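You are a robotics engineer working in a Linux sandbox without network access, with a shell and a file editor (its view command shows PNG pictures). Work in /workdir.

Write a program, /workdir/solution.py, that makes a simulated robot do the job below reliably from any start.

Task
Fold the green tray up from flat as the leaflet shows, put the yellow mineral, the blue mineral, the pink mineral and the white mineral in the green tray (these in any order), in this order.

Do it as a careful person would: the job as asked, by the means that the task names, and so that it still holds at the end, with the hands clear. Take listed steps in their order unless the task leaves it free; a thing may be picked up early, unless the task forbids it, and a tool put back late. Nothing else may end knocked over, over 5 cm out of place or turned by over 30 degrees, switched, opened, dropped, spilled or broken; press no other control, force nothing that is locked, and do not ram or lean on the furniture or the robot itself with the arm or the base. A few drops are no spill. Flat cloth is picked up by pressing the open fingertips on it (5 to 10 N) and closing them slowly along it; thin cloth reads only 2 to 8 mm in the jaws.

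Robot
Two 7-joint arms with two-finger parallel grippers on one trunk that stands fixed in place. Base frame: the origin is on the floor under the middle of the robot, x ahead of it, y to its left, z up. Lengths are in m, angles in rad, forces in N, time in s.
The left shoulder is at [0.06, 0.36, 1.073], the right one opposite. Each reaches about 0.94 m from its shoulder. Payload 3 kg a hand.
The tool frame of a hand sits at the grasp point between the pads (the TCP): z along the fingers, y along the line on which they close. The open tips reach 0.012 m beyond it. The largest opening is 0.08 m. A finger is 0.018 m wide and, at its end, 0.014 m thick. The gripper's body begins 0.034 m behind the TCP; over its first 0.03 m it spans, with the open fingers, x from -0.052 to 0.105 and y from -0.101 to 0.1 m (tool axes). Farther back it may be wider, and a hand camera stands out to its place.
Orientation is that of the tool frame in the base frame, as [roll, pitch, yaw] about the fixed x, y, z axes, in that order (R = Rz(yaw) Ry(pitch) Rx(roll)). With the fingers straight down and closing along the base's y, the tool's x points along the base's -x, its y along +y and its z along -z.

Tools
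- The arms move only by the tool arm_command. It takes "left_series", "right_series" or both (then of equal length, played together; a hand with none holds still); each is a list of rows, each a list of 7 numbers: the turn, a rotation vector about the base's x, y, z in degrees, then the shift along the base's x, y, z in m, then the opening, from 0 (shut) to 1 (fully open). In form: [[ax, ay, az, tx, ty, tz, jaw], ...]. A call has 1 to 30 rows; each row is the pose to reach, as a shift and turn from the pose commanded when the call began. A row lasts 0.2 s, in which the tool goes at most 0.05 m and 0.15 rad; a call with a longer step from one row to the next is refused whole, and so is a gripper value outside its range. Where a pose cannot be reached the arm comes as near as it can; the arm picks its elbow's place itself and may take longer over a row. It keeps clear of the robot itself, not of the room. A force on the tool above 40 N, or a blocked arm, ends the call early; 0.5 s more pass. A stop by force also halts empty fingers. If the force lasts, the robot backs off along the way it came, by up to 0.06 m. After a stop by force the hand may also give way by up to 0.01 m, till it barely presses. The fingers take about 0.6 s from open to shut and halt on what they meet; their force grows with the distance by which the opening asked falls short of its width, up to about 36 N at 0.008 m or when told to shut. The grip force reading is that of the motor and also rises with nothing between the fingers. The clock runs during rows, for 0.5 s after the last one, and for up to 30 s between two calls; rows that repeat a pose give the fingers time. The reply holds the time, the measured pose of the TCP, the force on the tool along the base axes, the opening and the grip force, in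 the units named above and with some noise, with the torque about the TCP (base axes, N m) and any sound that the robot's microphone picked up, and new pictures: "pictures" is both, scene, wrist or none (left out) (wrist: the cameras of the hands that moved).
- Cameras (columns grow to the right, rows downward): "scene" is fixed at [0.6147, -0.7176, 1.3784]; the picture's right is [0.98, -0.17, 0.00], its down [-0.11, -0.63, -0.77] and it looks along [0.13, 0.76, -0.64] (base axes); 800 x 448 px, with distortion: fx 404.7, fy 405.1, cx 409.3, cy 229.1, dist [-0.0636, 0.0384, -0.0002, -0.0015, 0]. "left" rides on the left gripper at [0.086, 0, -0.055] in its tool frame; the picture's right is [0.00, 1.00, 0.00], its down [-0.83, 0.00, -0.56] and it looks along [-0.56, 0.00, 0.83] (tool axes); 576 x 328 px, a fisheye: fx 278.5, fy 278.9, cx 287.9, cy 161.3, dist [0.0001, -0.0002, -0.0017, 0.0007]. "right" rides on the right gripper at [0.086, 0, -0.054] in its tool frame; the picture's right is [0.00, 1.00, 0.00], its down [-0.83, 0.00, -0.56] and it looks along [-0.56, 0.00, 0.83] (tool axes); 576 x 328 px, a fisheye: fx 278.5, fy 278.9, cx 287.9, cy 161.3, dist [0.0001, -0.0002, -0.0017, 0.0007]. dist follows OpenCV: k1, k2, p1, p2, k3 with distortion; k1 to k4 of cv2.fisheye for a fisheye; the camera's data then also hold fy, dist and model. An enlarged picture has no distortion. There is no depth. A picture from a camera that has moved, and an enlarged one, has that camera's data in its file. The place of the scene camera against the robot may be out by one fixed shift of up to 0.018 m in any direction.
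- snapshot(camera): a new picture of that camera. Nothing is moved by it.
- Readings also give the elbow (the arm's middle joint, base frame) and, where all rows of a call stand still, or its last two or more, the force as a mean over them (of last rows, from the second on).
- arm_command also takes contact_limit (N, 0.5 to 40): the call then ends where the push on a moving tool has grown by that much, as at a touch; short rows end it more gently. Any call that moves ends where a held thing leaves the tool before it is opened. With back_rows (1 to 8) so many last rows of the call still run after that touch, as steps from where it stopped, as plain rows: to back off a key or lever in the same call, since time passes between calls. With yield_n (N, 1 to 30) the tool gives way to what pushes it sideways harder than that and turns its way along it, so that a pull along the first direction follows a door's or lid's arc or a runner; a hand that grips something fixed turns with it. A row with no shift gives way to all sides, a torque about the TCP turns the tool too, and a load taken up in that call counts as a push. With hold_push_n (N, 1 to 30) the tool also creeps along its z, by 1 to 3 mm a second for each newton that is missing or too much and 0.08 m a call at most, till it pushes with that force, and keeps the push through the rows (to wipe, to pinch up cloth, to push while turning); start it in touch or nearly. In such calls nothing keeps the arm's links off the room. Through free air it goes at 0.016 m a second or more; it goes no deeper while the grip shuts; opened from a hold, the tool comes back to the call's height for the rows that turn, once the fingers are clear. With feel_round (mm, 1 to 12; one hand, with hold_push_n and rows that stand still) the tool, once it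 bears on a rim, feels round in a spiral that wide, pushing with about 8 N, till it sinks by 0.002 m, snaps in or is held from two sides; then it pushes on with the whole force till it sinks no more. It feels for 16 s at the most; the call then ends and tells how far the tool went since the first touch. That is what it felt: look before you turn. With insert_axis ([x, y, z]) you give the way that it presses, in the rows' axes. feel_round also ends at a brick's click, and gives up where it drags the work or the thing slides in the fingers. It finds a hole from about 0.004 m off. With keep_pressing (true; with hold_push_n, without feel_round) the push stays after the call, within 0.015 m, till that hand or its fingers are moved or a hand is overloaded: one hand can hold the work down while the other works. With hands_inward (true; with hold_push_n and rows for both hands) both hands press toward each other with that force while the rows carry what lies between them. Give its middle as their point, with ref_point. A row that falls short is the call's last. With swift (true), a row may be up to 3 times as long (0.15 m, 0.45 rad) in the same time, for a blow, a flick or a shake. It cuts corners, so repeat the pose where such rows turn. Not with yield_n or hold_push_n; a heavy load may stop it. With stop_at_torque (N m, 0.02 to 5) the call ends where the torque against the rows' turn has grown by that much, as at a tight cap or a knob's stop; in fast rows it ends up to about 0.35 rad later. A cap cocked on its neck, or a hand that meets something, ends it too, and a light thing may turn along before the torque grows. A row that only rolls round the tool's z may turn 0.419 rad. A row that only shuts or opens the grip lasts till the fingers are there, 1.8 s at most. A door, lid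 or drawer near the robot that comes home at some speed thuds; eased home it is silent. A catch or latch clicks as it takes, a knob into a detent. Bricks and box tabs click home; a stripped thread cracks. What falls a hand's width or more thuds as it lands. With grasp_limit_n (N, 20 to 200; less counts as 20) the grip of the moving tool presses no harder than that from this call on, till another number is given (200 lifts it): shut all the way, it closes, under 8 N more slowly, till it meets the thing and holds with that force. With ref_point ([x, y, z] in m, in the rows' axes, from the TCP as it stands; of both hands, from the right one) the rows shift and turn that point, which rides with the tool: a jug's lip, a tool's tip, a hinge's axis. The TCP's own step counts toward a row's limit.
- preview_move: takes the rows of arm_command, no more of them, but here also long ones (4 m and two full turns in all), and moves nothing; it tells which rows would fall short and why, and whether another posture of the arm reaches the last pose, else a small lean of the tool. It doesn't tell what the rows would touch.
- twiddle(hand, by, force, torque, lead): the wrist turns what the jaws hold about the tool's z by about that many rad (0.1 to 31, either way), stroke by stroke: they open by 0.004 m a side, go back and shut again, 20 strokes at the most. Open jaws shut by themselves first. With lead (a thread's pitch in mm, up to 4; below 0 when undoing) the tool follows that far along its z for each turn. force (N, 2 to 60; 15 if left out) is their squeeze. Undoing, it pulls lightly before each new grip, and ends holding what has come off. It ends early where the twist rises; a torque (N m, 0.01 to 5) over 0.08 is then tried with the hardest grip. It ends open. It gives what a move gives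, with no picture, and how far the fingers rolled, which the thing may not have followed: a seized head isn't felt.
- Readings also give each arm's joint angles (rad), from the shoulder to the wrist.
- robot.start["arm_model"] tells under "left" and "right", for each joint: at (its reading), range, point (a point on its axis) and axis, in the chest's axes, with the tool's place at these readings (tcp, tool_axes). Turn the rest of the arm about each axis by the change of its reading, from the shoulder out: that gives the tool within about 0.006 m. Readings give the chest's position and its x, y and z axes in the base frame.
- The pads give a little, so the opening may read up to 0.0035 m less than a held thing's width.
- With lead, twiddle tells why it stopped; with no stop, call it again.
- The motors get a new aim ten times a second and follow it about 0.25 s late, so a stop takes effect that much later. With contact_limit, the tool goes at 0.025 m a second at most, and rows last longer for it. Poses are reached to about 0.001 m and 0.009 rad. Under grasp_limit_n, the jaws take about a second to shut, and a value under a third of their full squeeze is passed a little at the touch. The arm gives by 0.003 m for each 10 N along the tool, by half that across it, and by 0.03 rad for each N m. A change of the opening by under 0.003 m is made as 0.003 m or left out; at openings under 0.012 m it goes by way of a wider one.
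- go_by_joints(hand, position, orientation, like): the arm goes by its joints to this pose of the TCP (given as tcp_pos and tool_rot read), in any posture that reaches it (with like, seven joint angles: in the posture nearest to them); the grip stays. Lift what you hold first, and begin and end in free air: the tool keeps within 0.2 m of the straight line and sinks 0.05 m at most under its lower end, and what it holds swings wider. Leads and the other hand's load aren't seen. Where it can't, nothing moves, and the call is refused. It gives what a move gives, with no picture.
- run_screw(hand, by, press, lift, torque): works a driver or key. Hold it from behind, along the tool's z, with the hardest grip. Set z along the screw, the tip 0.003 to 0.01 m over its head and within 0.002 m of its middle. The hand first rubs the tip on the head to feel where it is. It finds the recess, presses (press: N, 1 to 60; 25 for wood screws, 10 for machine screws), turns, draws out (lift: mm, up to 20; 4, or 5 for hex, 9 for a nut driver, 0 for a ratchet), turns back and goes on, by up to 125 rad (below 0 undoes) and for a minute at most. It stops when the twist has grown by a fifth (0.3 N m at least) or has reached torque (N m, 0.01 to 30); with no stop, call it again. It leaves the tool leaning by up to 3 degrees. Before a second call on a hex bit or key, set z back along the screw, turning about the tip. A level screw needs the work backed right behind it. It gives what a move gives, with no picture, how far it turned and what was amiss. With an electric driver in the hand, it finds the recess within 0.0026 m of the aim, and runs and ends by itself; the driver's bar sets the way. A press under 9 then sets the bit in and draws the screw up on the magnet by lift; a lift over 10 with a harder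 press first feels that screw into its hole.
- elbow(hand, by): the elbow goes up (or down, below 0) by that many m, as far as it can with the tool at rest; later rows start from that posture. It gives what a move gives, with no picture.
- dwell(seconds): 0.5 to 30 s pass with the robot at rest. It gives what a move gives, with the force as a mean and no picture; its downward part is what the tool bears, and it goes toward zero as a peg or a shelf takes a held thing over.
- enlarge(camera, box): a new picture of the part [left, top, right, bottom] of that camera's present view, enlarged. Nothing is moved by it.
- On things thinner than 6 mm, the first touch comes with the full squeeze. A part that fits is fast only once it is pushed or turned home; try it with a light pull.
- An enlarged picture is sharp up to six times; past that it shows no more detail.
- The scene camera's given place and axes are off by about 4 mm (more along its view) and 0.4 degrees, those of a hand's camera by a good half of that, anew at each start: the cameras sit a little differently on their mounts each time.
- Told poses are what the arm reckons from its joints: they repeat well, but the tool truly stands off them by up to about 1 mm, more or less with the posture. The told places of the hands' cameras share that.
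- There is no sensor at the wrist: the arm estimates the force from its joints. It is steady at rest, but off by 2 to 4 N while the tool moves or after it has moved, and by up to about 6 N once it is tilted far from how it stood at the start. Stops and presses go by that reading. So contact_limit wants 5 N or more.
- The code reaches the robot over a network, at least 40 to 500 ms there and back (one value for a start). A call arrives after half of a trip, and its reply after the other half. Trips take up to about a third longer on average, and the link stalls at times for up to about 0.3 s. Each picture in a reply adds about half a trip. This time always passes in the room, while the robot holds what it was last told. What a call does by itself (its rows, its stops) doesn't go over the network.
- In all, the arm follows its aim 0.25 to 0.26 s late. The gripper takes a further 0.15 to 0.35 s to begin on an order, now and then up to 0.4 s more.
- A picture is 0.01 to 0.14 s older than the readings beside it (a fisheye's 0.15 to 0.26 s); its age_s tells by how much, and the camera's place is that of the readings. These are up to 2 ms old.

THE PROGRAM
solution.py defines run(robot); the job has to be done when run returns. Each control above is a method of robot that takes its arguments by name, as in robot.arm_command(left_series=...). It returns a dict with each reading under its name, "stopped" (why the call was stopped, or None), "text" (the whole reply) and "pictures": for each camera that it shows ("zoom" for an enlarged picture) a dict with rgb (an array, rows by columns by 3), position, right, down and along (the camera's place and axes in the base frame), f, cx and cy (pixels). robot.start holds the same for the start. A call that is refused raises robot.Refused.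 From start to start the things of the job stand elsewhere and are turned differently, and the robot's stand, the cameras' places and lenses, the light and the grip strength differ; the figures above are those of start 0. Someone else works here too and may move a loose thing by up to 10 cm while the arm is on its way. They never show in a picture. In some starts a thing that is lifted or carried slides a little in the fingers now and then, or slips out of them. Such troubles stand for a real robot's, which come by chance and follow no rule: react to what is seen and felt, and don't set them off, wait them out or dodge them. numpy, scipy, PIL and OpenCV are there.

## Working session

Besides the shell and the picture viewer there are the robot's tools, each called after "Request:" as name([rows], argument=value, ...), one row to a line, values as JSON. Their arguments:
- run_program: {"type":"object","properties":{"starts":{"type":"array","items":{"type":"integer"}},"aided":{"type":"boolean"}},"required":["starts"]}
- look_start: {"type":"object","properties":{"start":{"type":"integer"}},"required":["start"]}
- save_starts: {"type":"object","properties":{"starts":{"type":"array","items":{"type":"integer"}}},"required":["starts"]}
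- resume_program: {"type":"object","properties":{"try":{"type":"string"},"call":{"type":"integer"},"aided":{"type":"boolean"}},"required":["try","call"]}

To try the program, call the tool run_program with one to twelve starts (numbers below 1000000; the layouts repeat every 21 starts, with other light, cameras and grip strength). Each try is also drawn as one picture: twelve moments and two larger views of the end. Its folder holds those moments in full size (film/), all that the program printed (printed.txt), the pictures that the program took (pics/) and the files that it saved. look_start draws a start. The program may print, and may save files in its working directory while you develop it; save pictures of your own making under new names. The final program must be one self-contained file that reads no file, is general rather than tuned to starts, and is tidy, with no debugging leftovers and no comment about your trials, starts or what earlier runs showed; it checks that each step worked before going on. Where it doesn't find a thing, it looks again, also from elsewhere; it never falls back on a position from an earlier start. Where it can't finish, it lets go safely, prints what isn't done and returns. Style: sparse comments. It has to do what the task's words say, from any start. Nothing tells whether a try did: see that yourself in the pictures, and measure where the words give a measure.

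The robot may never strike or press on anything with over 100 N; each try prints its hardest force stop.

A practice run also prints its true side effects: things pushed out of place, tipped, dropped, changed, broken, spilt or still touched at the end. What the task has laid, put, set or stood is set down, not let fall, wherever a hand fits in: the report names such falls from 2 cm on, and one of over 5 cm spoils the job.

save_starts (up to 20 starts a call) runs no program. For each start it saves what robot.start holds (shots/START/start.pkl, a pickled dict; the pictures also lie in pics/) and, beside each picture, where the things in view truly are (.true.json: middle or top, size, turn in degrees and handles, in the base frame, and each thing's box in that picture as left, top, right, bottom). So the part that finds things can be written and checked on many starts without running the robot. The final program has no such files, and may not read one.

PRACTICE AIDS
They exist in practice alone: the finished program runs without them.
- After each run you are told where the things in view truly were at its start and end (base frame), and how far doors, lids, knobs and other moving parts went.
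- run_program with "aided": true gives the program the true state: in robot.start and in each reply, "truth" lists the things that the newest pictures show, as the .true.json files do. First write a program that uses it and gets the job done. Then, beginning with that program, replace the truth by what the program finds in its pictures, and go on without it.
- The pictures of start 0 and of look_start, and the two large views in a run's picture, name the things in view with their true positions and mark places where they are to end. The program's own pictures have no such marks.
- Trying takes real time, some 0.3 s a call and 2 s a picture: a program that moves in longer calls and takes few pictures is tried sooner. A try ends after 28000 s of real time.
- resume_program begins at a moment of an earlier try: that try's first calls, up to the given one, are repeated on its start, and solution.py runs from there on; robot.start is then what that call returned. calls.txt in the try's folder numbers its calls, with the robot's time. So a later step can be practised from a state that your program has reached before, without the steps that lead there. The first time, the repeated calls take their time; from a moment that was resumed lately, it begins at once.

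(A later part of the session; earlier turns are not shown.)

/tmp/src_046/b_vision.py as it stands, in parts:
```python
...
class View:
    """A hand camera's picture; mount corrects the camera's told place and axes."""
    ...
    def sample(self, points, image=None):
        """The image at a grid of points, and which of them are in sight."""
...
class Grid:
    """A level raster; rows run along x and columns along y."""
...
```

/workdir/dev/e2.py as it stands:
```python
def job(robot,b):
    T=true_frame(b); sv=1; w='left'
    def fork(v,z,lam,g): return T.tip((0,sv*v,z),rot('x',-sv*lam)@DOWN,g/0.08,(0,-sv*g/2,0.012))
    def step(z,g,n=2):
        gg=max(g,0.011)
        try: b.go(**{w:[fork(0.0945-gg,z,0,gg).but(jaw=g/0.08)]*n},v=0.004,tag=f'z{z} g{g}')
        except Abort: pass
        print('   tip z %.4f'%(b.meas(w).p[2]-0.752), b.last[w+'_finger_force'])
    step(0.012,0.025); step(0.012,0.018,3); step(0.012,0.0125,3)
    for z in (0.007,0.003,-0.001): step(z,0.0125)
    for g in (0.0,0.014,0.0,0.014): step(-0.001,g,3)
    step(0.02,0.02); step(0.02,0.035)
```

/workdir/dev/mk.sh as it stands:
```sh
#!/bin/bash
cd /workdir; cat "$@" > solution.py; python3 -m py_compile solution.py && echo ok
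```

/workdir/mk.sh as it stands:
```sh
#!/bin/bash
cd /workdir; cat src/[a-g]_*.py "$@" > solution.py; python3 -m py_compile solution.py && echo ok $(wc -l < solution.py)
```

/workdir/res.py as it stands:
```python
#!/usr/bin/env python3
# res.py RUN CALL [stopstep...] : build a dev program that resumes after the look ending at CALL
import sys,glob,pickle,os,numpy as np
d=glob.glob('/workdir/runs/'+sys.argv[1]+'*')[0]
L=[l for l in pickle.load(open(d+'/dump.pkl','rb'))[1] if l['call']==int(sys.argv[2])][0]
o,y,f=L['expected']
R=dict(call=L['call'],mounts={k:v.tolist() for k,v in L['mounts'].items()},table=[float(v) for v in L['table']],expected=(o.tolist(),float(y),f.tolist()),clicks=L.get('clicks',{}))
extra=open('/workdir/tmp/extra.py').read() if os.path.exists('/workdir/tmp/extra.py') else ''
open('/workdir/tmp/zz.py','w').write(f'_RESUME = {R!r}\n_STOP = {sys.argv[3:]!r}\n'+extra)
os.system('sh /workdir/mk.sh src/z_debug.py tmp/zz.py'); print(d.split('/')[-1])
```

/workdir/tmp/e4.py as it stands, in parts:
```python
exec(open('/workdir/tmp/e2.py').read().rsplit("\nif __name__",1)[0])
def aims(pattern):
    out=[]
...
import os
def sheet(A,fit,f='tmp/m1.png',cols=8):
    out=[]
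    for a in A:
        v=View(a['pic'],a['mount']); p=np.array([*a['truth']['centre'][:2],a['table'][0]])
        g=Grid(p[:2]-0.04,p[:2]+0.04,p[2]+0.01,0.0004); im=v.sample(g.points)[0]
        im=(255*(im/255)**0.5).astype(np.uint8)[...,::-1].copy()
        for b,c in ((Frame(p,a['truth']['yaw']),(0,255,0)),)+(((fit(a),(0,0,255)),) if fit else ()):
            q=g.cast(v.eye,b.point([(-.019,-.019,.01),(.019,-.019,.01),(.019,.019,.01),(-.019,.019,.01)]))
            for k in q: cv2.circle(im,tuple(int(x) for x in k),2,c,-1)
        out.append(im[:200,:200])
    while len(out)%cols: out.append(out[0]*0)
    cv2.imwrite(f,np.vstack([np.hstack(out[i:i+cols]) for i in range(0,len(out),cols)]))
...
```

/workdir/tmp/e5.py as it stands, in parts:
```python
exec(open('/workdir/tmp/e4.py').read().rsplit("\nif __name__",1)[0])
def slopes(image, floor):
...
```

Request:
resume_program(try="054_start16", call=245, aided=true)

```text
start 16: the program ran to its end; ended at 883 s after 70 calls; force stops 0; side effects: sp sulphur was dropped, not set down; sp azurite was dropped, not set down; sp rhodonite was dropped, not set down; sp halite was dropped, not set down; yellow mineral was let fall 8 cm into its place; blue mineral was let fall 7 cm into its place; picture: runs/058_start16/film.png
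truly, at the start (base frame, m): green tray middle [0.737, -0.031, 0.741], turned -95.0 degrees; yellow mineral middle [0.653, 0.224, 0.758], turned -118.0 degrees; green tray inside top [0.741, -0.031, 0.743], turned -95.0 degrees; blue mineral middle [0.816, 0.25, 0.759], turned -109.0 degrees; pink mineral middle [0.602, -0.316, 0.759], turned -114.0 degrees; white mineral middle [0.791, -0.348, 0.759], turned -101.0 degrees; green tray right front ear middle [0.642, -0.14, 0.741], turned to 0.0 degrees (shut 90.0, open 0.0); green tray left inner wall middle [0.752, 0.141, 0.741], turned to 0.0 degrees (shut 90.0, open 0.0); green tray left front ear middle [0.663, 0.093, 0.741], turned to 0.0 degrees (shut 90.0, open 0.0); green tray left wall top middle [0.749, 0.114, 0.741], turned to 0.0 degrees (shut 90.0, open 0.0); green tray left outer wall middle [0.747, 0.086, 0.741], turned to 0.0 degrees (shut 90.0, open 0.0); green tray right inner wall middle [0.722, -0.202, 0.741], turned to 0.0 degrees (shut 90.0, open 0.0); green tray right wall top middle [0.724, -0.175, 0.741], turned to 0.0 degrees (shut 90.0, open 0.0); green tray right outer wall middle [0.726, -0.148, 0.741], turned to 0.0 degrees (shut 90.0, open 0.0); green tray front wall middle [0.651, -0.023, 0.741], turned to 0.0 degrees (shut 90.0, open 0.0); green tray left back ear middle [0.831, 0.079, 0.741], turned to 0.0 degrees (shut 90.0, open 0.0)
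truly, at the end (base frame, m): green tray middle [0.615, -0.04, 0.741], turned -89.0 degrees; yellow mineral middle [0.605, 0.172, 0.76], turned -103.0 degrees; green tray inside top [0.619, -0.04, 0.743], turned -89.0 degrees; blue mineral middle [0.665, 0.276, 0.759], turned -132.0 degrees; pink mineral middle [0.61, -0.251, 0.76], turned -39.0 degrees; white mineral middle [0.718, -0.357, 0.759], turned -102.0 degrees; green tray right wall top middle [0.617, -0.131, 0.79], turned to 87.0 degrees (shut 90.0, open 0.0); green tray left wall top middle [0.613, 0.05, 0.79], turned to 88.6 degrees (shut 90.0, open 0.0); green tray right outer wall middle [0.617, -0.134, 0.766], turned to 89.4 degrees (shut 90.0, open 0.0); green tray right inner wall middle [0.617, -0.127, 0.766], turned to 92.2 degrees (shut 90.0, open 0.0); green tray left outer wall middle [0.613, 0.053, 0.766], turned to 89.4 degrees (shut 90.0, open 0.0); green tray left inner wall middle [0.613, 0.046, 0.766], turned to 90.6 degrees (shut 90.0, open 0.0); green tray front wall middle [0.553, -0.042, 0.766], turned to 89.4 degrees (shut 90.0, open 0.0); green tray back wall middle [0.677, -0.039, 0.766], turned to 89.4 degrees (shut 90.0, open 0.0)
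truly, parts that move: green tray right front ear turns from 90 (shut) to 0 (open) degrees: 0 at the start, -18.1 to 154.4 on the way, 89.5 at the end; green tray left inner wall turns from 90 (shut) to 0 (open) degrees: 0 at the start, 0 to 110.3 on the way, 90.6 at the end; green tray left front ear turns from 90 (shut) to 0 (open) degrees: 0 at the start, -18.1 to 153.3 on the way, 89.5 at the end; green tray left wall top turns from 90 (shut) to 0 (open) degrees: 0 at the start, 0 to 99.3 on the way, 88.6 at the end; green tray left outer wall turns from 90 (shut) to 0 (open) degrees: 0 at the start, 0 to 91.6 on the way, 89.4 at the end; green tray right inner wall turns from 90 (shut) to 0 (open) degrees: 0 at the start, 0 to 106.5 on the way, 92.2 at the end; green tray right wall top turns from 90 (shut) to 0 (open) degrees: 0 at the start, 0 to 99.6 on the way, 87 at the end; green tray right outer wall turns from 90 (shut) to 0 (open) degrees: 0 at the start, 0 to 90.6 on the way, 89.4 at the end
yellow {'name': 'yellow mineral', 'centre': [0.605, 0.172, 0.76], 'size': [0.039, 0.039, 0.036], 'yaw': -103.0, 'tilt': 88, 'foot_top_z': [0.74, 0.78]}
blue {'name': 'blue mineral', 'centre': [0.665, 0.276, 0.759], 'size': [0.039, 0.039, 0.038], 'yaw': -132.0, 'tilt': 88, 'foot_top_z': [0.739, 0.78]}
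pink {'name': 'pink mineral', 'centre': [0.61, -0.251, 0.76], 'size': [0.038, 0.039, 0.038], 'yaw': -39.0, 'tilt': 88, 'foot_top_z': [0.74, 0.78]}
white {'name': 'white mineral', 'centre': [0.718, -0.357, 0.759], 'size': [0.039, 0.038, 0.037], 'yaw': -102.0, 'tilt': 0, 'foot_top_z': [0.74, 0.777]}
The tray is folded and holds all four minerals.
```

```bash
cd /workdir && ./res.py 054_start19 241
```

```text
ok 1358
054_start19
```

Request:
resume_program(try="054_start19", call=241, aided=true)

```text
start 19: the program ran to its end; ended at 872 s after 95 calls; force stops 0; side effects: sp sulphur on the floor; sp azurite was dropped, not set down; sp rhodonite was dropped, not set down; sp halite was dropped, not set down; blue mineral was let fall 6 cm into its place; pink mineral was let fall 7 cm into its place; picture: runs/059_start19/film.png
truly, at the start (base frame, m): green tray middle [0.701, -0.092, 0.741], turned -103.0 degrees; yellow mineral middle [0.632, 0.218, 0.758], turned -74.0 degrees; green tray inside top [0.705, -0.092, 0.743], turned -103.0 degrees; blue mineral middle [0.764, 0.247, 0.759], turned -120.0 degrees; pink mineral middle [0.657, -0.324, 0.759], turned -79.0 degrees; white mineral middle [0.915, -0.279, 0.759], turned -89.0 degrees; green tray left front ear middle [0.644, 0.041, 0.741], turned to 0.0 degrees (shut 90.0, open 0.0); green tray left inner wall middle [0.738, 0.076, 0.741], turned to 0.0 degrees (shut 90.0, open 0.0); green tray left wall top middle [0.732, 0.05, 0.741], turned to 0.0 degrees (shut 90.0, open 0.0); green tray left outer wall middle [0.726, 0.023, 0.741], turned to 0.0 degrees (shut 90.0, open 0.0); green tray right front ear middle [0.593, -0.187, 0.741], turned to 0.0 degrees (shut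 90.0, open 0.0); green tray right inner wall middle [0.663, -0.259, 0.741], turned to 0.0 degrees (shut 90.0, open 0.0); green tray right wall top middle [0.669, -0.233, 0.741], turned to 0.0 degrees (shut 90.0, open 0.0); green tray front wall middle [0.617, -0.073, 0.741], turned to 0.0 degrees (shut 90.0, open 0.0); green tray right outer wall middle [0.675, -0.206, 0.741], turned to 0.0 degrees (shut 90.0, open 0.0); green tray right back ear middle [0.758, -0.224, 0.741], turned to 0.0 degrees (shut 90.0, open 0.0)
truly, at the end (base frame, m): green tray middle [0.621, -0.04, 0.741], turned -90.0 degrees; yellow mineral middle [0.434, 0.347, 0.02], turned 19.0 degrees; green tray inside top [0.625, -0.04, 0.743], turned -90.0 degrees; blue mineral middle [0.661, 0.37, 0.756], turned 179.0 degrees; pink mineral middle [0.668, -0.228, 0.759], turned -170.0 degrees; white mineral middle [0.678, -0.354, 0.757], turned 28.0 degrees; green tray right wall top middle [0.621, -0.131, 0.79], turned to 90.1 degrees (shut 90.0, open 0.0); green tray left wall top middle [0.622, 0.05, 0.79], turned to 89.1 degrees (shut 90.0, open 0.0); green tray right outer wall middle [0.621, -0.134, 0.766], turned to 89.4 degrees (shut 90.0, open 0.0); green tray right inner wall middle [0.621, -0.127, 0.766], turned to 89.1 degrees (shut 90.0, open 0.0); green tray left outer wall middle [0.622, 0.053, 0.766], turned to 89.4 degrees (shut 90.0, open 0.0); green tray left inner wall middle [0.622, 0.046, 0.766], turned to 90.1 degrees (shut 90.0, open 0.0); green tray front wall middle [0.56, -0.04, 0.766], turned to 89.4 degrees (shut 90.0, open 0.0); green tray back wall middle [0.683, -0.041, 0.766], turned to 89.4 degrees (shut 90.0, open 0.0)
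truly, parts that move: green tray left front ear turns from 90 (shut) to 0 (open) degrees: 0 at the start, -18.7 to 152.7 on the way, 89.5 at the end; green tray left inner wall turns from 90 (shut) to 0 (open) degrees: 0 at the start, 0 to 108.8 on the way, 90.1 at the end; green tray left wall top turns from 90 (shut) to 0 (open) degrees: 0 at the start, 0 to 99 on the way, 89.1 at the end; green tray left outer wall turns from 90 (shut) to 0 (open) degrees: 0 at the start, 0 to 91.1 on the way, 89.4 at the end; green tray right front ear turns from 90 (shut) to 0 (open) degrees: 0 at the start, -18.7 to 153.8 on the way, 89.5 at the end; green tray right inner wall turns from 90 (shut) to 0 (open) degrees: 0 at the start, 0 to 107 on the way, 89.1 at the end; green tray right wall top turns from 90 (shut) to 0 (open) degrees: 0 at the start, 0 to 99.6 on the way, 90.1 at the end; green tray front wall turns from 90 (shut) to 0 (open) degrees: 0 at the start, -0.3 to 142.7 on the way, 89.4 at the end
cannot find the yellow mineral
yellow {'name': 'yellow mineral', 'centre': [0.434, 0.347, 0.02], 'size': [0.039, 0.039, 0.036], 'yaw': 19.0, 'tilt': 88, 'foot_top_z': [0.0, 0.04]}
cannot find the yellow mineral
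cannot find the yellow mineral
blue {'name': 'blue mineral', 'centre': [0.661, 0.37, 0.756], 'size': [0.039, 0.039, 0.038], 'yaw': 179.0, 'tilt': 113, 'foot_top_z': [0.724, 0.788]}
cannot find the yellow mineral
cannot find the yellow mineral
pink {'name': 'pink mineral', 'centre': [0.668, -0.228, 0.759], 'size': [0.038, 0.039, 0.038], 'yaw': -170.0, 'tilt': 0, 'foot_top_z': [0.74, 0.778]}
cannot find the yellow mineral
cannot find the yellow mineral
white {'name': 'white mineral', 'centre': [0.678, -0.354, 0.757], 'size': [0.039, 0.038, 0.037], 'yaw': 28.0, 'tilt': 122, 'foot_top_z': [0.726, 0.787]}
cannot find the yellow mineral
The tray is folded and holds all four minerals.
```

```bash
cd /workdir && rm -f tmp/extra.py && cat > tmp/e8.py <<'E'
exec(open('/workdir/tmp/e4.py').read().rsplit("\nif __name__",1)[0])
A=[a for a in aims('05[0-9]*') if a['truth']['tilt']>30 and a['truth']['centre'][2]>0.7]
print(len(A)); A.sort(key=lambda a:a['colour'])
out=[]
for a in A:
    v=View(a['pic'],a['mount']); p=np.array(a['truth']['centre'])
    g=Grid(p[:2]-0.04,p[:2]+0.04,0.76,0.0005); im=v.sample(g.points)[0]
    im=(255*(im/255)**0.6).astype(np.uint8)[...,::-1].copy()[:160,:160]; cv2.putText(im,'%d y%d t%d'%(len(out),a['truth']['yaw'],a['truth']['tilt']),(2,12),0,0.45,(0,255,255)); out.append(im)
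while len(out)%10: out.append(out[0]*0)
cv2.imwrite('tmp/m1.png',np.vstack([np.hstack(out[i:i+10]) for i in range(0,len(out),10)]))
E
python3 tmp/e8.py
```

```text
37
```

View /workdir/tmp/m1.png

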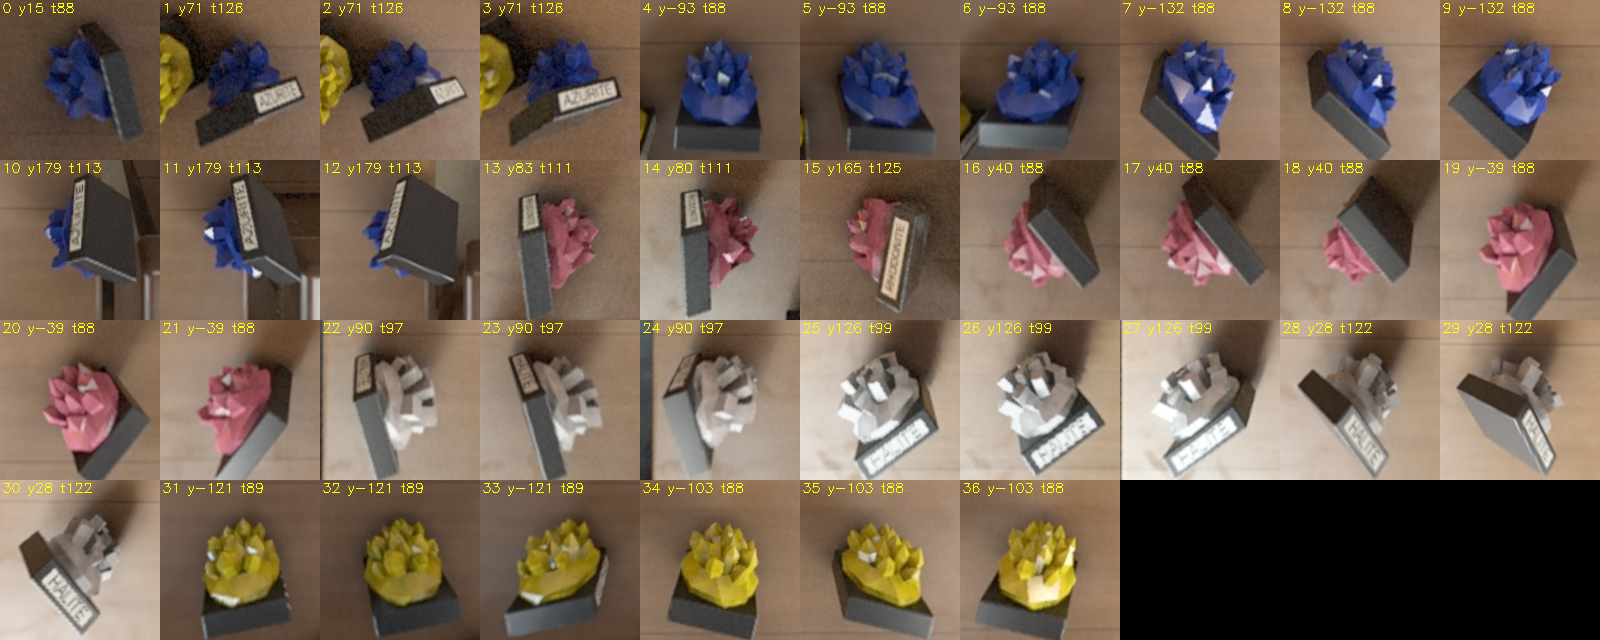

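```bash
cd /workdir && ls && wc -l src/* && cat mk.sh && cat src/a_head.py src/b_vision.py src/c_find.py
```

```text
__pycache__
ab.sh
dev
f.sh
lg.py
mk.sh
pics
res.py
runs
shots
solution.py
src
start0
tmp
   83 src/a_head.py
  245 src/b_vision.py
  136 src/c_find.py
  159 src/d_arms.py
  264 src/e_fold.py
   60 src/f_minerals.py
  300 src/g_job.py
   83 src/z_debug.py
 1330 total
#!/bin/bash
cd /workdir; cat src/[a-g]_*.py "$@" > solution.py; python3 -m py_compile solution.py && echo ok $(wc -l < solution.py)
"""Fold the roll-end card tray and stand the four minerals in it.

Tray frame: origin under the middle of the floor, u to the back wall, v to the left end, z up.
Lengths are in m and angles in degrees.
"""
from collections import Counter
from contextlib import suppress
from dataclasses import dataclass, replace
from itertools import product

import cv2
import numpy as np
from scipy.spatial.transform import Rotation

SIDES = (1, -1)
HAND = {1: "left", -1: "right"}
FRONT, BACK = -1, 1
COLOURS = ("yellow", "blue", "pink", "white")

# The blank, from hinge to hinge.
CARD = 0.003
HALF_U, HALF_V, EAR_V = 0.0615, 0.093, 0.0896
WALL, OUTER, RIM, INNER = 0.0485, 0.0485, 0.0068, 0.0468
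EAR = np.array([(0.0037, 0), (0.0465, 0), (0.0447, 0.0325), (0.031, 0.057), (0.009, 0.057), (0.004, 0.052)])
SLOT = np.array([(0.019, 0.0845, CARD), (0.046, 0.0845, CARD), (0.046, 0.0885, CARD), (0.019, 0.0885, CARD)])

# A mineral's square base, and the radius of its crystals at some heights.
BASE_HALF, BASE_HEIGHT = 0.019, 0.010
DOME = ((0.018, 0.011), (0.018, 0.018), (0.014, 0.028), (0.008, 0.035))

# The gripper.
DOWN = np.diag([-1.0, 1.0, -1.0])
OPENING, TIP, FINGER_HALF, FINGER_THICK = 0.08, 0.012, 0.0089, 0.014
CAMERA_AT, CAMERA_TILT = np.array([0.086, 0, -0.055]), 34


class Setback(Exception):
    """A step did not go as planned; the robot backs off, looks and tries again."""


class LostHold(Setback):
    """What was between the jaws has left them."""


class GiveUp(Exception):
    """The job cannot be finished."""


# ---------------------------------------------------------------- geometry

def rot(axis, degrees):
    return Rotation.from_euler(axis, degrees, degrees=True).as_matrix()


def heading(degrees):
    return np.array([np.cos(np.radians(degrees)), np.sin(np.radians(degrees))])


def wrap(degrees, period=360):
    return (degrees + period / 2) % period - period / 2


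@dataclass(frozen=True)
class Frame:
    """A place on the table and a turn about the vertical."""
    origin: np.ndarray
    yaw: float

    def point(self, local):
        return self.origin + np.asarray(local) @ rot("z", self.yaw).T

    def local(self, point):
        return (np.asarray(point) - self.origin) @ rot("z", self.yaw)


def between(start, end, share):
    return Frame(start.origin + share * (end.origin - start.origin), start.yaw + share * (end.yaw - start.yaw))


def is_near(frame, goal, distance, turn):
    return np.linalg.norm(frame.origin - goal.origin) < distance and abs(frame.yaw - goal.yaw) < turn


# ---------------------------------------------------------------- pictures

class View:
    """A hand camera's picture; mount corrects the camera's told place and axes."""

    def __init__(self, picture, mount=np.zeros(6)):
        self.picture = picture
        axes = np.array([picture["right"], picture["down"], picture["along"]], float)
        self.eye = np.asarray(picture["position"], float) + mount[:3] @ axes
        self.axes = rot("xyz", mount[3:]) @ axes

    def sample(self, points, image=None):
        """The image at a grid of points, and which of them are in sight."""
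        picture = self.picture
        x, y, z = np.moveaxis((points - self.eye) @ self.axes.T, -1, 0)
        radius = np.hypot(x, y) + 1e-9
        angle = np.arctan2(radius, z)
        scale = angle * np.polyval([*picture["dist"][3::-1], 1], angle ** 2) / radius
        column = (picture["cx"] + picture["f"] * x * scale).astype(np.float32)
        row = (picture["cy"] + picture["fy"] * y * scale).astype(np.float32)
        height, width = picture["rgb"].shape[:2]
        fingers = (y * scale > 0.23) & ((abs(x * scale) > 0.28) | (y * scale > 0.5))
        seen = (angle < 1.02) & (column > 1) & (row > 1) & (column < width - 2) & (row < height - 2) & ~fingers
        image = picture["rgb"].astype(np.float32) if image is None else image
        return cv2.remap(image, column, row, cv2.INTER_LINEAR), seen


class Grid:
    """A level raster; rows run along x and columns along y."""

    def __init__(self, low, high, z, cell):
        self.low, self.z, self.cell = np.asarray(low, float), z, cell
        x, y = np.meshgrid(*(np.arange(a, b, cell) for a, b in zip(low, high)), indexing="ij")
        self.points = np.dstack([x, y, np.full_like(x, z)])

    def cast(self, eye, points):
        """Where points appear on the raster from eye, as column and row."""
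        hit = eye + (points - eye) * (self.z - eye[2]) / (points[..., 2:] - eye[2])
        return ((hit[..., :2] - self.low) / self.cell)[..., ::-1]


def blur(image, sigma):
    return cv2.GaussianBlur(image.astype(np.float32), (0, 0), sigma)


def greenness(rgb):
    """The share of each pixel that is green card; its outline lies midway between the colours on either side."""
    r, g, b = np.moveaxis(blur(rgb, 0.8), -1, 0)
    card = cv2.medianBlur((g - np.maximum(r, 0.85 * b) > 0.17 * g + 2).astype(np.uint8), 3)
    window = cv2.getStructuringElement(cv2.MORPH_ELLIPSE, (7, 7))
    low, high = cv2.erode(g - r, window), cv2.dilate(g - r, window)
    share = np.clip(2 * (g - r - low) / (high - low + 1e-3) - 0.5, 0, 1)
    border = cv2.morphologyEx(card, cv2.MORPH_GRADIENT, np.ones((5, 5), np.uint8)) > 0
    return np.where(border, share, card).astype(np.float32)


def least_squares(residual, start, mean, spread, steps, rounds):
    """Gauss-Newton with finite differences and a normal prior on each unknown."""
    def stacked(x):
        return np.concatenate([residual(x), (x - mean) / spread])

    x, r = start, stacked(start)
    for _ in range(rounds):
        slope = np.array([stacked(x + step) - stacked(x - step) for step in np.diag(steps)]).T / 2
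        move = -np.linalg.solve(slope.T @ slope, slope.T @ r) * steps
        trials = [(x + move * gain, stacked(x + move * gain)) for gain in (0.5, 1, 2)]
        best, best_r = min(trials, key=lambda trial: trial[1] @ trial[1])
        if best_r @ best_r > 0.999 * (r @ r):
            break
        x, r = best, best_r
    return x


# ---------------------------------------------------------------- the tray as seen

WALL_AT = {FRONT: 0, BACK: 1}
EAR_AT = {(FRONT, 1): 2, (BACK, 1): 3, (FRONT, -1): 4, (BACK, -1): 5}
END_AT = {1: slice(6, 9), -1: slice(9, 12)}
END_SHAPES = ((0, 0, 0), (15, 5, 1), (35, 8, 1), (55, 12, 5), (52, 30, 10), (52, 51, 59), (90, 90, 90))


@dataclass(frozen=True)
class Tray(Frame):
    """The card's place and the angles of its twelve creases, 0 when flat."""
    folds: np.ndarray

    def wall(self, side):
        return self.folds[WALL_AT[side]]

    def ear(self, side, end):
        return self.folds[EAR_AT[side, end]]

    def end(self, end):
        return self.folds[END_AT[end]]

    def folded(self, where, angles):
        folds = self.folds.copy()
        folds[where] = angles
        return replace(self, folds=folds)

    def panels(self):
        """Outline, normal and bare upper edge of each panel, in the tray frame."""
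        u, v, z = np.eye(3)
        reach_u, reach_v = HALF_U + CARD / 2, HALF_V + CARD / 2
        corners = np.array([(-1, -1, 0), (1, -1, 0), (1, 1, 0), (-1, 1, 0)])
        panels = [(corners * (reach_u, reach_v, 0) + z * CARD / 2, z, None)]
        for side in SIDES:
            c, s = heading(self.wall(side))
            hinge, up, inward = side * HALF_U * u + z * CARD / 2, side * c * u + s * z, c * z - side * s * u
            outline = hinge + np.array([(0, -EAR_V), (WALL, -EAR_V), (WALL, EAR_V), (0, EAR_V)]) @ [up, v]
            panels.append((outline, inward, outline[1:3] if s > 0.5 else None))
            for end in SIDES:
                c, e = heading(self.ear(side, end))
                outline = hinge + end * EAR_V * v + EAR @ [up, end * c * v + e * inward]
                bare = s > 0.5 and self.end(end)[0] < 80
                panels.append((outline, c * inward - end * e * v, outline[1:4] if bare else None))
        for end in SIDES:
            hinge = end * HALF_V * v + z * CARD / 2
            sizes = ((OUTER, 0.0638, 0.0638), (RIM, 0.0597, 0.0597), (INNER, 0.0597, 0.057))
            for (length, near, far), angle in zip(sizes, np.cumsum(self.end(end))):
                c, s = heading(angle)
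                along = end * c * v + s * z
                outline = hinge + np.array([(0, -near), (length, -far), (length, far), (0, near)]) @ [along, u]
                panels.append((outline, c * z - end * s * v, None))
                hinge = hinge + length * along
        return panels

    def draw(self, grid, eye):
        """The share of each cell that looks green from eye."""
        fine = 4
        rows, columns = grid.points.shape[:2]
        canvas = np.zeros((rows * fine, columns * fine), np.uint8)
        turn, local_eye = rot("z", self.yaw).T, self.local(eye)
        faces, strips = [], []
        for outline, normal, edge in self.panels():
            half = normal * CARD / 2
            faces.append(outline + half * np.sign((local_eye - outline[0]) @ normal))
            if edge is not None:
                strips.append(np.vstack([edge + half, edge[::-1] - half]))
        slots = [SLOT * (side, end, 1) for side, end in EAR_AT]
        for shapes, value in ((faces[:1], 255), (slots, 0), (faces[1:], 255), (strips, 0)):
            for shape in shapes:
                cells = (grid.cast(eye, self.origin + shape @ turn) + 0.5) * fine - 0.5
                cv2.fillPoly(canvas, [np.round(cells * 16).astype(np.int32)], value, shift=4)
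        return cv2.resize(canvas, (columns, rows), interpolation=cv2.INTER_AREA).astype(np.float32) / 255


def around(tray, reach=0.25, cell=0.002):
    return Grid(tray.origin[:2] - reach, tray.origin[:2] + reach, tray.origin[2] + CARD, cell)


def steepness(view, grid):
    rays = grid.points - view.eye
    return (rays[..., 2] ** 2 / np.sum(rays ** 2, axis=2)).astype(np.float32)


def green_map(view, green, grid):
    """The eye, the green on the grid, and a weight that favours steep lines of sight."""
    cells, seen = view.sample(grid.points, green)
    return view.eye, cells, seen * steepness(view, grid)


def green_maps(views, grid, minerals=()):
    maps = [green_map(view, greenness(view.picture["rgb"]), grid) for view in views]
    for (eye, _, seen), place in product(maps, minerals):
        for z in (0.005, 0.025):
            middle = np.round(grid.cast(eye, place + (0, 0, z))).astype(int)
            cv2.circle(seen, middle.tolist(), round(0.028 / grid.cell), 0, -1)
    return maps


def mismatch(tray, grid, maps, sigma):
    step = max(1, int(sigma))
    return np.concatenate([blur((tray.draw(grid, eye) - green) * seen, sigma)[::step, ::step].ravel() * step
                           for eye, green, seen in maps])


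def search_tray(views, tray, turns):
    """The best coarse place for the tray as it is folded, within 0.2 m."""
    near, wide = around(tray, 0.24, 0.005), around(tray, 0.44, 0.005)
    votes = [(eye, ((2 * green - 1) * seen).astype(np.float32)) for eye, green, seen in green_maps(views, wide)]
    found = []
    for turn in turns:
        trial = replace(tray, yaw=tray.yaw + turn)
        score = sum(cv2.matchTemplate(vote, trial.draw(near, eye), cv2.TM_CCORR) for eye, vote in votes)
        shift = wide.low + np.array(np.unravel_index(score.argmax(), score.shape)) * wide.cell - near.low
        found.append((score.max(), replace(trial, origin=trial.origin + [*shift, 0])))
    return max(found, key=lambda pair: pair[0])[1]


def choose_folds(tray, grid, maps):
    """Try each crease at the angles at which card comes to rest."""
    options = [(at, (0, 24, 45, 65, 84)) for at in WALL_AT.values()]
    options += [(at, END_SHAPES) for at in END_AT.values()]
    options += [(EAR_AT[side, end], (-7, 25, 50, 72, 92, 110)) for side, end in EAR_AT if tray.wall(side) > 45]
    for where, angles in options:
        trials = [tray] + [tray.folded(where, angle) for angle in angles]
        costs = [np.sum(mismatch(trial, grid, maps, 1) ** 2) for trial in trials]
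        costs[0] -= 3
        tray = trials[int(np.argmin(costs))]
    return tray


def refine_tray(tray, grid, maps, sigma):
    loose = np.flatnonzero(tray.folds)

    def unpack(x):
        return replace(tray.folded(loose, x[3:]), origin=np.array([x[0], x[1], tray.origin[2]]), yaw=x[2])

    start = np.array([*tray.origin[:2], tray.yaw, *tray.folds[loose]])
    spread = np.array([1, 1, 100] + [6] * len(loose))
    steps = np.array([0.0005, 0.0005, 0.2] + [1] * len(loose)) * sigma
    return unpack(least_squares(lambda x: mismatch(unpack(x), grid, maps, sigma), start, start, spread, steps, 6))


def fit_tray(views, expected, minerals=(), turns=range(-40, 41, 8)):
    """The tray's place and folds, or None where the pictures do not bear the model out."""
    tray = search_tray(views, expected, turns)
    grid = around(tray)
    maps = green_maps(views, grid, minerals)
    for sigma in (3, 1):
        tray = refine_tray(choose_folds(tray, grid, maps), grid, maps, sigma)
    drawn = [(tray.draw(grid, eye) * seen, green) for eye, green, seen in maps]
    area = sum(shape.sum() for shape, _ in drawn)
    agreed = sum((shape * green).sum() for shape, green in drawn)
    return tray if area * grid.cell ** 2 > 0.01 and agreed > 0.7 * area else None


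def calibrate(pictures, blank):
    """Each hand camera's offset on its mount, from pictures of the flat blank taken from several sides."""
    grid = around(blank)
    greens = {side: [greenness(picture["rgb"]) for picture in pictures[side]] for side in SIDES}

    def residual(x):
        trial = replace(blank, origin=np.array([x[0], x[1], blank.origin[2]]), yaw=x[2])
        maps = [green_map(View(picture, mount), green, grid) for side, mount in zip(SIDES, x[3:].reshape(2, 6))
                for picture, green in zip(pictures[side], greens[side])]
        return mismatch(trial, grid, maps, 1)

    start = np.array([*blank.origin[:2], blank.yaw] + [0] * 12)
    spread = np.array([1, 1, 100] + ([0.002, 0.002, 0.004] + [0.15] * 3) * 2)
    steps = np.array([0.0005, 0.0005, 0.2] + ([0.0005] * 3 + [0.1] * 3) * 2)
    return dict(zip(SIDES, least_squares(residual, start, start, spread, steps, 3)[3:].reshape(2, 6)))


# ---------------------------------------------------------------- the table and the minerals as seen

@dataclass(frozen=True)
class Table:
    top: float
    front: float
    right: float
    left: float

    def holds(self, points, margin):
        x, y = points[..., 0], points[..., 1]
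        return (x > self.front + margin) & (y > self.right + margin) & (y < self.left - margin)


def ramp(value, zero, one):
    return np.clip((value - zero) / (one - zero), 0, 1)


def ring_mean(image, grid, inner, outer):
    reach = int(outer / grid.cell) + 1
    radius = np.hypot(*np.mgrid[-reach:reach + 1, -reach:reach + 1]) * grid.cell
    kernel = ((radius >= inner) & (radius <= outer)).astype(np.float32)
    return cv2.filter2D(image.astype(np.float32), -1, kernel / kernel.sum())


def find_blank(views):
    """The flat blank, at the height at which two views agree on its green."""
    greens = [greenness(view.picture["rgb"]) for view in views]

    def shared(z):
        grid = Grid((0.35, -0.5), (1.0, 0.5), z, 0.005)
        (_, a, seen_a), (_, b, seen_b) = (green_map(view, green, grid) for view, green in zip(views, greens))
        both = (seen_a > 0) & (seen_b > 0)
        return np.sum(a * b * both) / (np.sum(np.maximum(a, b) * both) + 100), grid, a * b * both

    _, grid, green = max((shared(z) for z in np.arange(0.6, 0.9, 0.003)), key=lambda found: found[0])
    middle = grid.points[np.unravel_index(blur(green, 12).argmax(), green.shape)] - (0, 0, CARD)
    return fit_tray(views, Tray(middle, 0, np.zeros(12)), turns=range(-88, 90, 8))


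def find_edge(view, start, outward, half, contrast):
    """Where the table top ends: at the first strong line off the card on the way out from start."""
    way = start + np.arange(0.1, 0.6, 0.002)[:, None] * outward
    rgb, seen = view.sample(way[:, None] + np.arange(-half, half, 0.002)[:, None] * np.cross(outward, (0, 0, 1)))
    tone, bare = np.log(rgb + 12), seen & (blur(greenness(rgb), 2) < 0.1)
    both = bare[4:] & bare[:-4]
    change = np.ma.median(np.ma.masked_array(tone[4:] - tone[:-4], np.dstack([~both] * 3)), axis=1)
    strength = abs(change.filled(0)).max(axis=1) * (both.mean(axis=1) > 0.4)
    first = np.argmax(strength > contrast)
    if strength[first] <= contrast:
        raise Setback("an edge of the table is not to be seen")
    return way[2 + first + strength[first:first + 5].argmax()]


def find_table(views, middle):
    x, y, _ = np.eye(3)
    front = np.mean([find_edge(views[side], middle, -x, 0.3, 0.14)[0] for side in SIDES])
    left, right = (find_edge(views[side], middle, side * y, 0.12, 0.3)[1] for side in SIDES)
    return Table(middle[2], front, right, left)


def crystal_colours(rgb):
    """For each mineral, how far each pixel has its colour."""
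    r, g, b = np.moveaxis(blur(np.log(rgb + 4), 1), -1, 0)
    return {"yellow": ramp(g - b - 1.3 * abs(r - g), 0.25, 0.55) * ramp(r - g, -0.15, 0),
            "blue": ramp(b - g, 0.12, 0.35) * ramp(r - g, 0.35, 0.2),
            "pink": ramp(r - g - 1.5 * np.maximum(g - b, 0), 0.3, 0.55),
            "white": ramp(np.hypot(r - g - 0.07, g - b - 0.07), 0.26, 0.14) * ramp(g, 2.9, 3.5)}


def edges(tone, floor):
    """Each cell's edge strength, and the cosine and sine of twice the edge's direction."""
    across, down = cv2.Sobel(tone, -1, 1, 0) / 8, cv2.Sobel(tone, -1, 0, 1) / 8
    parts = np.dstack([across ** 2 + down ** 2, across ** 2 - down ** 2, 2 * across * down])
    return parts / (parts[..., :1] + floor ** 2)


def facets(rgb, grid):
    """How far edges of all directions meet round each cell, as they do in crystals but not in glare."""
    field, found = edges(blur(np.log(rgb[..., 1] + 12), 0.6), 0.1), 1
    for ring in ((0, 0.014), (0.014, 0.028)):
        strength, cos, sin = np.moveaxis(ring_mean(field, grid, *ring), -1, 0)
        found = found * np.maximum(strength - np.hypot(cos, sin), 0)
    return np.sqrt(found)


def find_minerals(views, table):
    """The rough place of each mineral that is in sight."""
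    grid = Grid((table.front, table.right), (table.front + 0.5, table.left), table.top + 0.02, 0.002)
    scores, weights = dict.fromkeys(COLOURS, 0), 0.01
    for view in views:
        rgb, seen = view.sample(grid.points)
        weight = (ring_mean(seen, grid, 0, 0.022) > 0.95) * steepness(view, grid) ** 2
        weights = weights + weight
        for colour, match in crystal_colours(rgb).items():
            if colour == "white":
                score = 1.7 * ring_mean(match, grid, 0, 0.014) ** 2 * facets(rgb, grid)
            else:
                score = ring_mean(match, grid, 0, 0.018) - ring_mean(match, grid, 0.03, 0.045)
            scores[colour] = scores[colour] + weight * score
    found, free = {}, table.holds(grid.points, 0.015)
    for colour in COLOURS:
        score = blur(scores[colour] / weights, 2) * free
        best = np.unravel_index(score.argmax(), score.shape)
        if score[best] > 0.4:
            found[colour] = np.array([*grid.points[best][:2], table.top])
            free &= np.linalg.norm(grid.points - grid.points[best], axis=2) > 0.03
    return found


def fit_base(view, colour, place):
    """The place and turn of a mineral's black base, from a close look."""
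    wide, near = (Grid(place[:2] - reach, place[:2] + reach, place[2] + BASE_HEIGHT, 0.0007) for reach in (0.07, 0.05))
    rgb, seen = view.sample(wide.points)

    def outline(points):
        canvas = np.zeros(near.points.shape[:2], np.float32)
        hull = cv2.convexHull(np.round(near.cast(view.eye, points) * 16).astype(np.int32))
        return cv2.fillConvexPoly(canvas, hull, 1, shift=4)

    dome = outline(place + [(*heading(a) * radius, z) for a in range(0, 360, 15) for radius, z in DOME])
    patch = blur(dome, 2) - blur(dome, 6)
    crystals = cv2.matchTemplate(crystal_colours(rgb)[colour], patch / np.maximum(patch, 0).sum(), cv2.TM_CCORR)
    lines = edges(blur(np.log(rgb[..., 0] + 8), 0.7), 0.04)[..., 1:] * seen[..., None]
    bare = blur(dome, 1.5)[..., None] < 0.2
    box = np.array(list(product((-BASE_HALF, BASE_HALF), (-BASE_HALF, BASE_HALF), (0, BASE_HEIGHT))))
    found = []
    for yaw in range(-45, 45, 3):
        corners = Frame(place, yaw).point(box)
        model = sum(edges(blur(outline(points), 0.8), 0.15)[..., 1:] for points in (corners, corners[1::2]))
        score = cv2.matchTemplate(lines, model * bare, cv2.TM_CCORR) / 240 + crystals
        shift = wide.low + np.array(np.unravel_index(score.argmax(), score.shape)) * wide.cell - near.low
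        found.append((score.max(), Frame(place + [*shift, 0], yaw)))
    return max(found, key=lambda pair: pair[0])[1]
```

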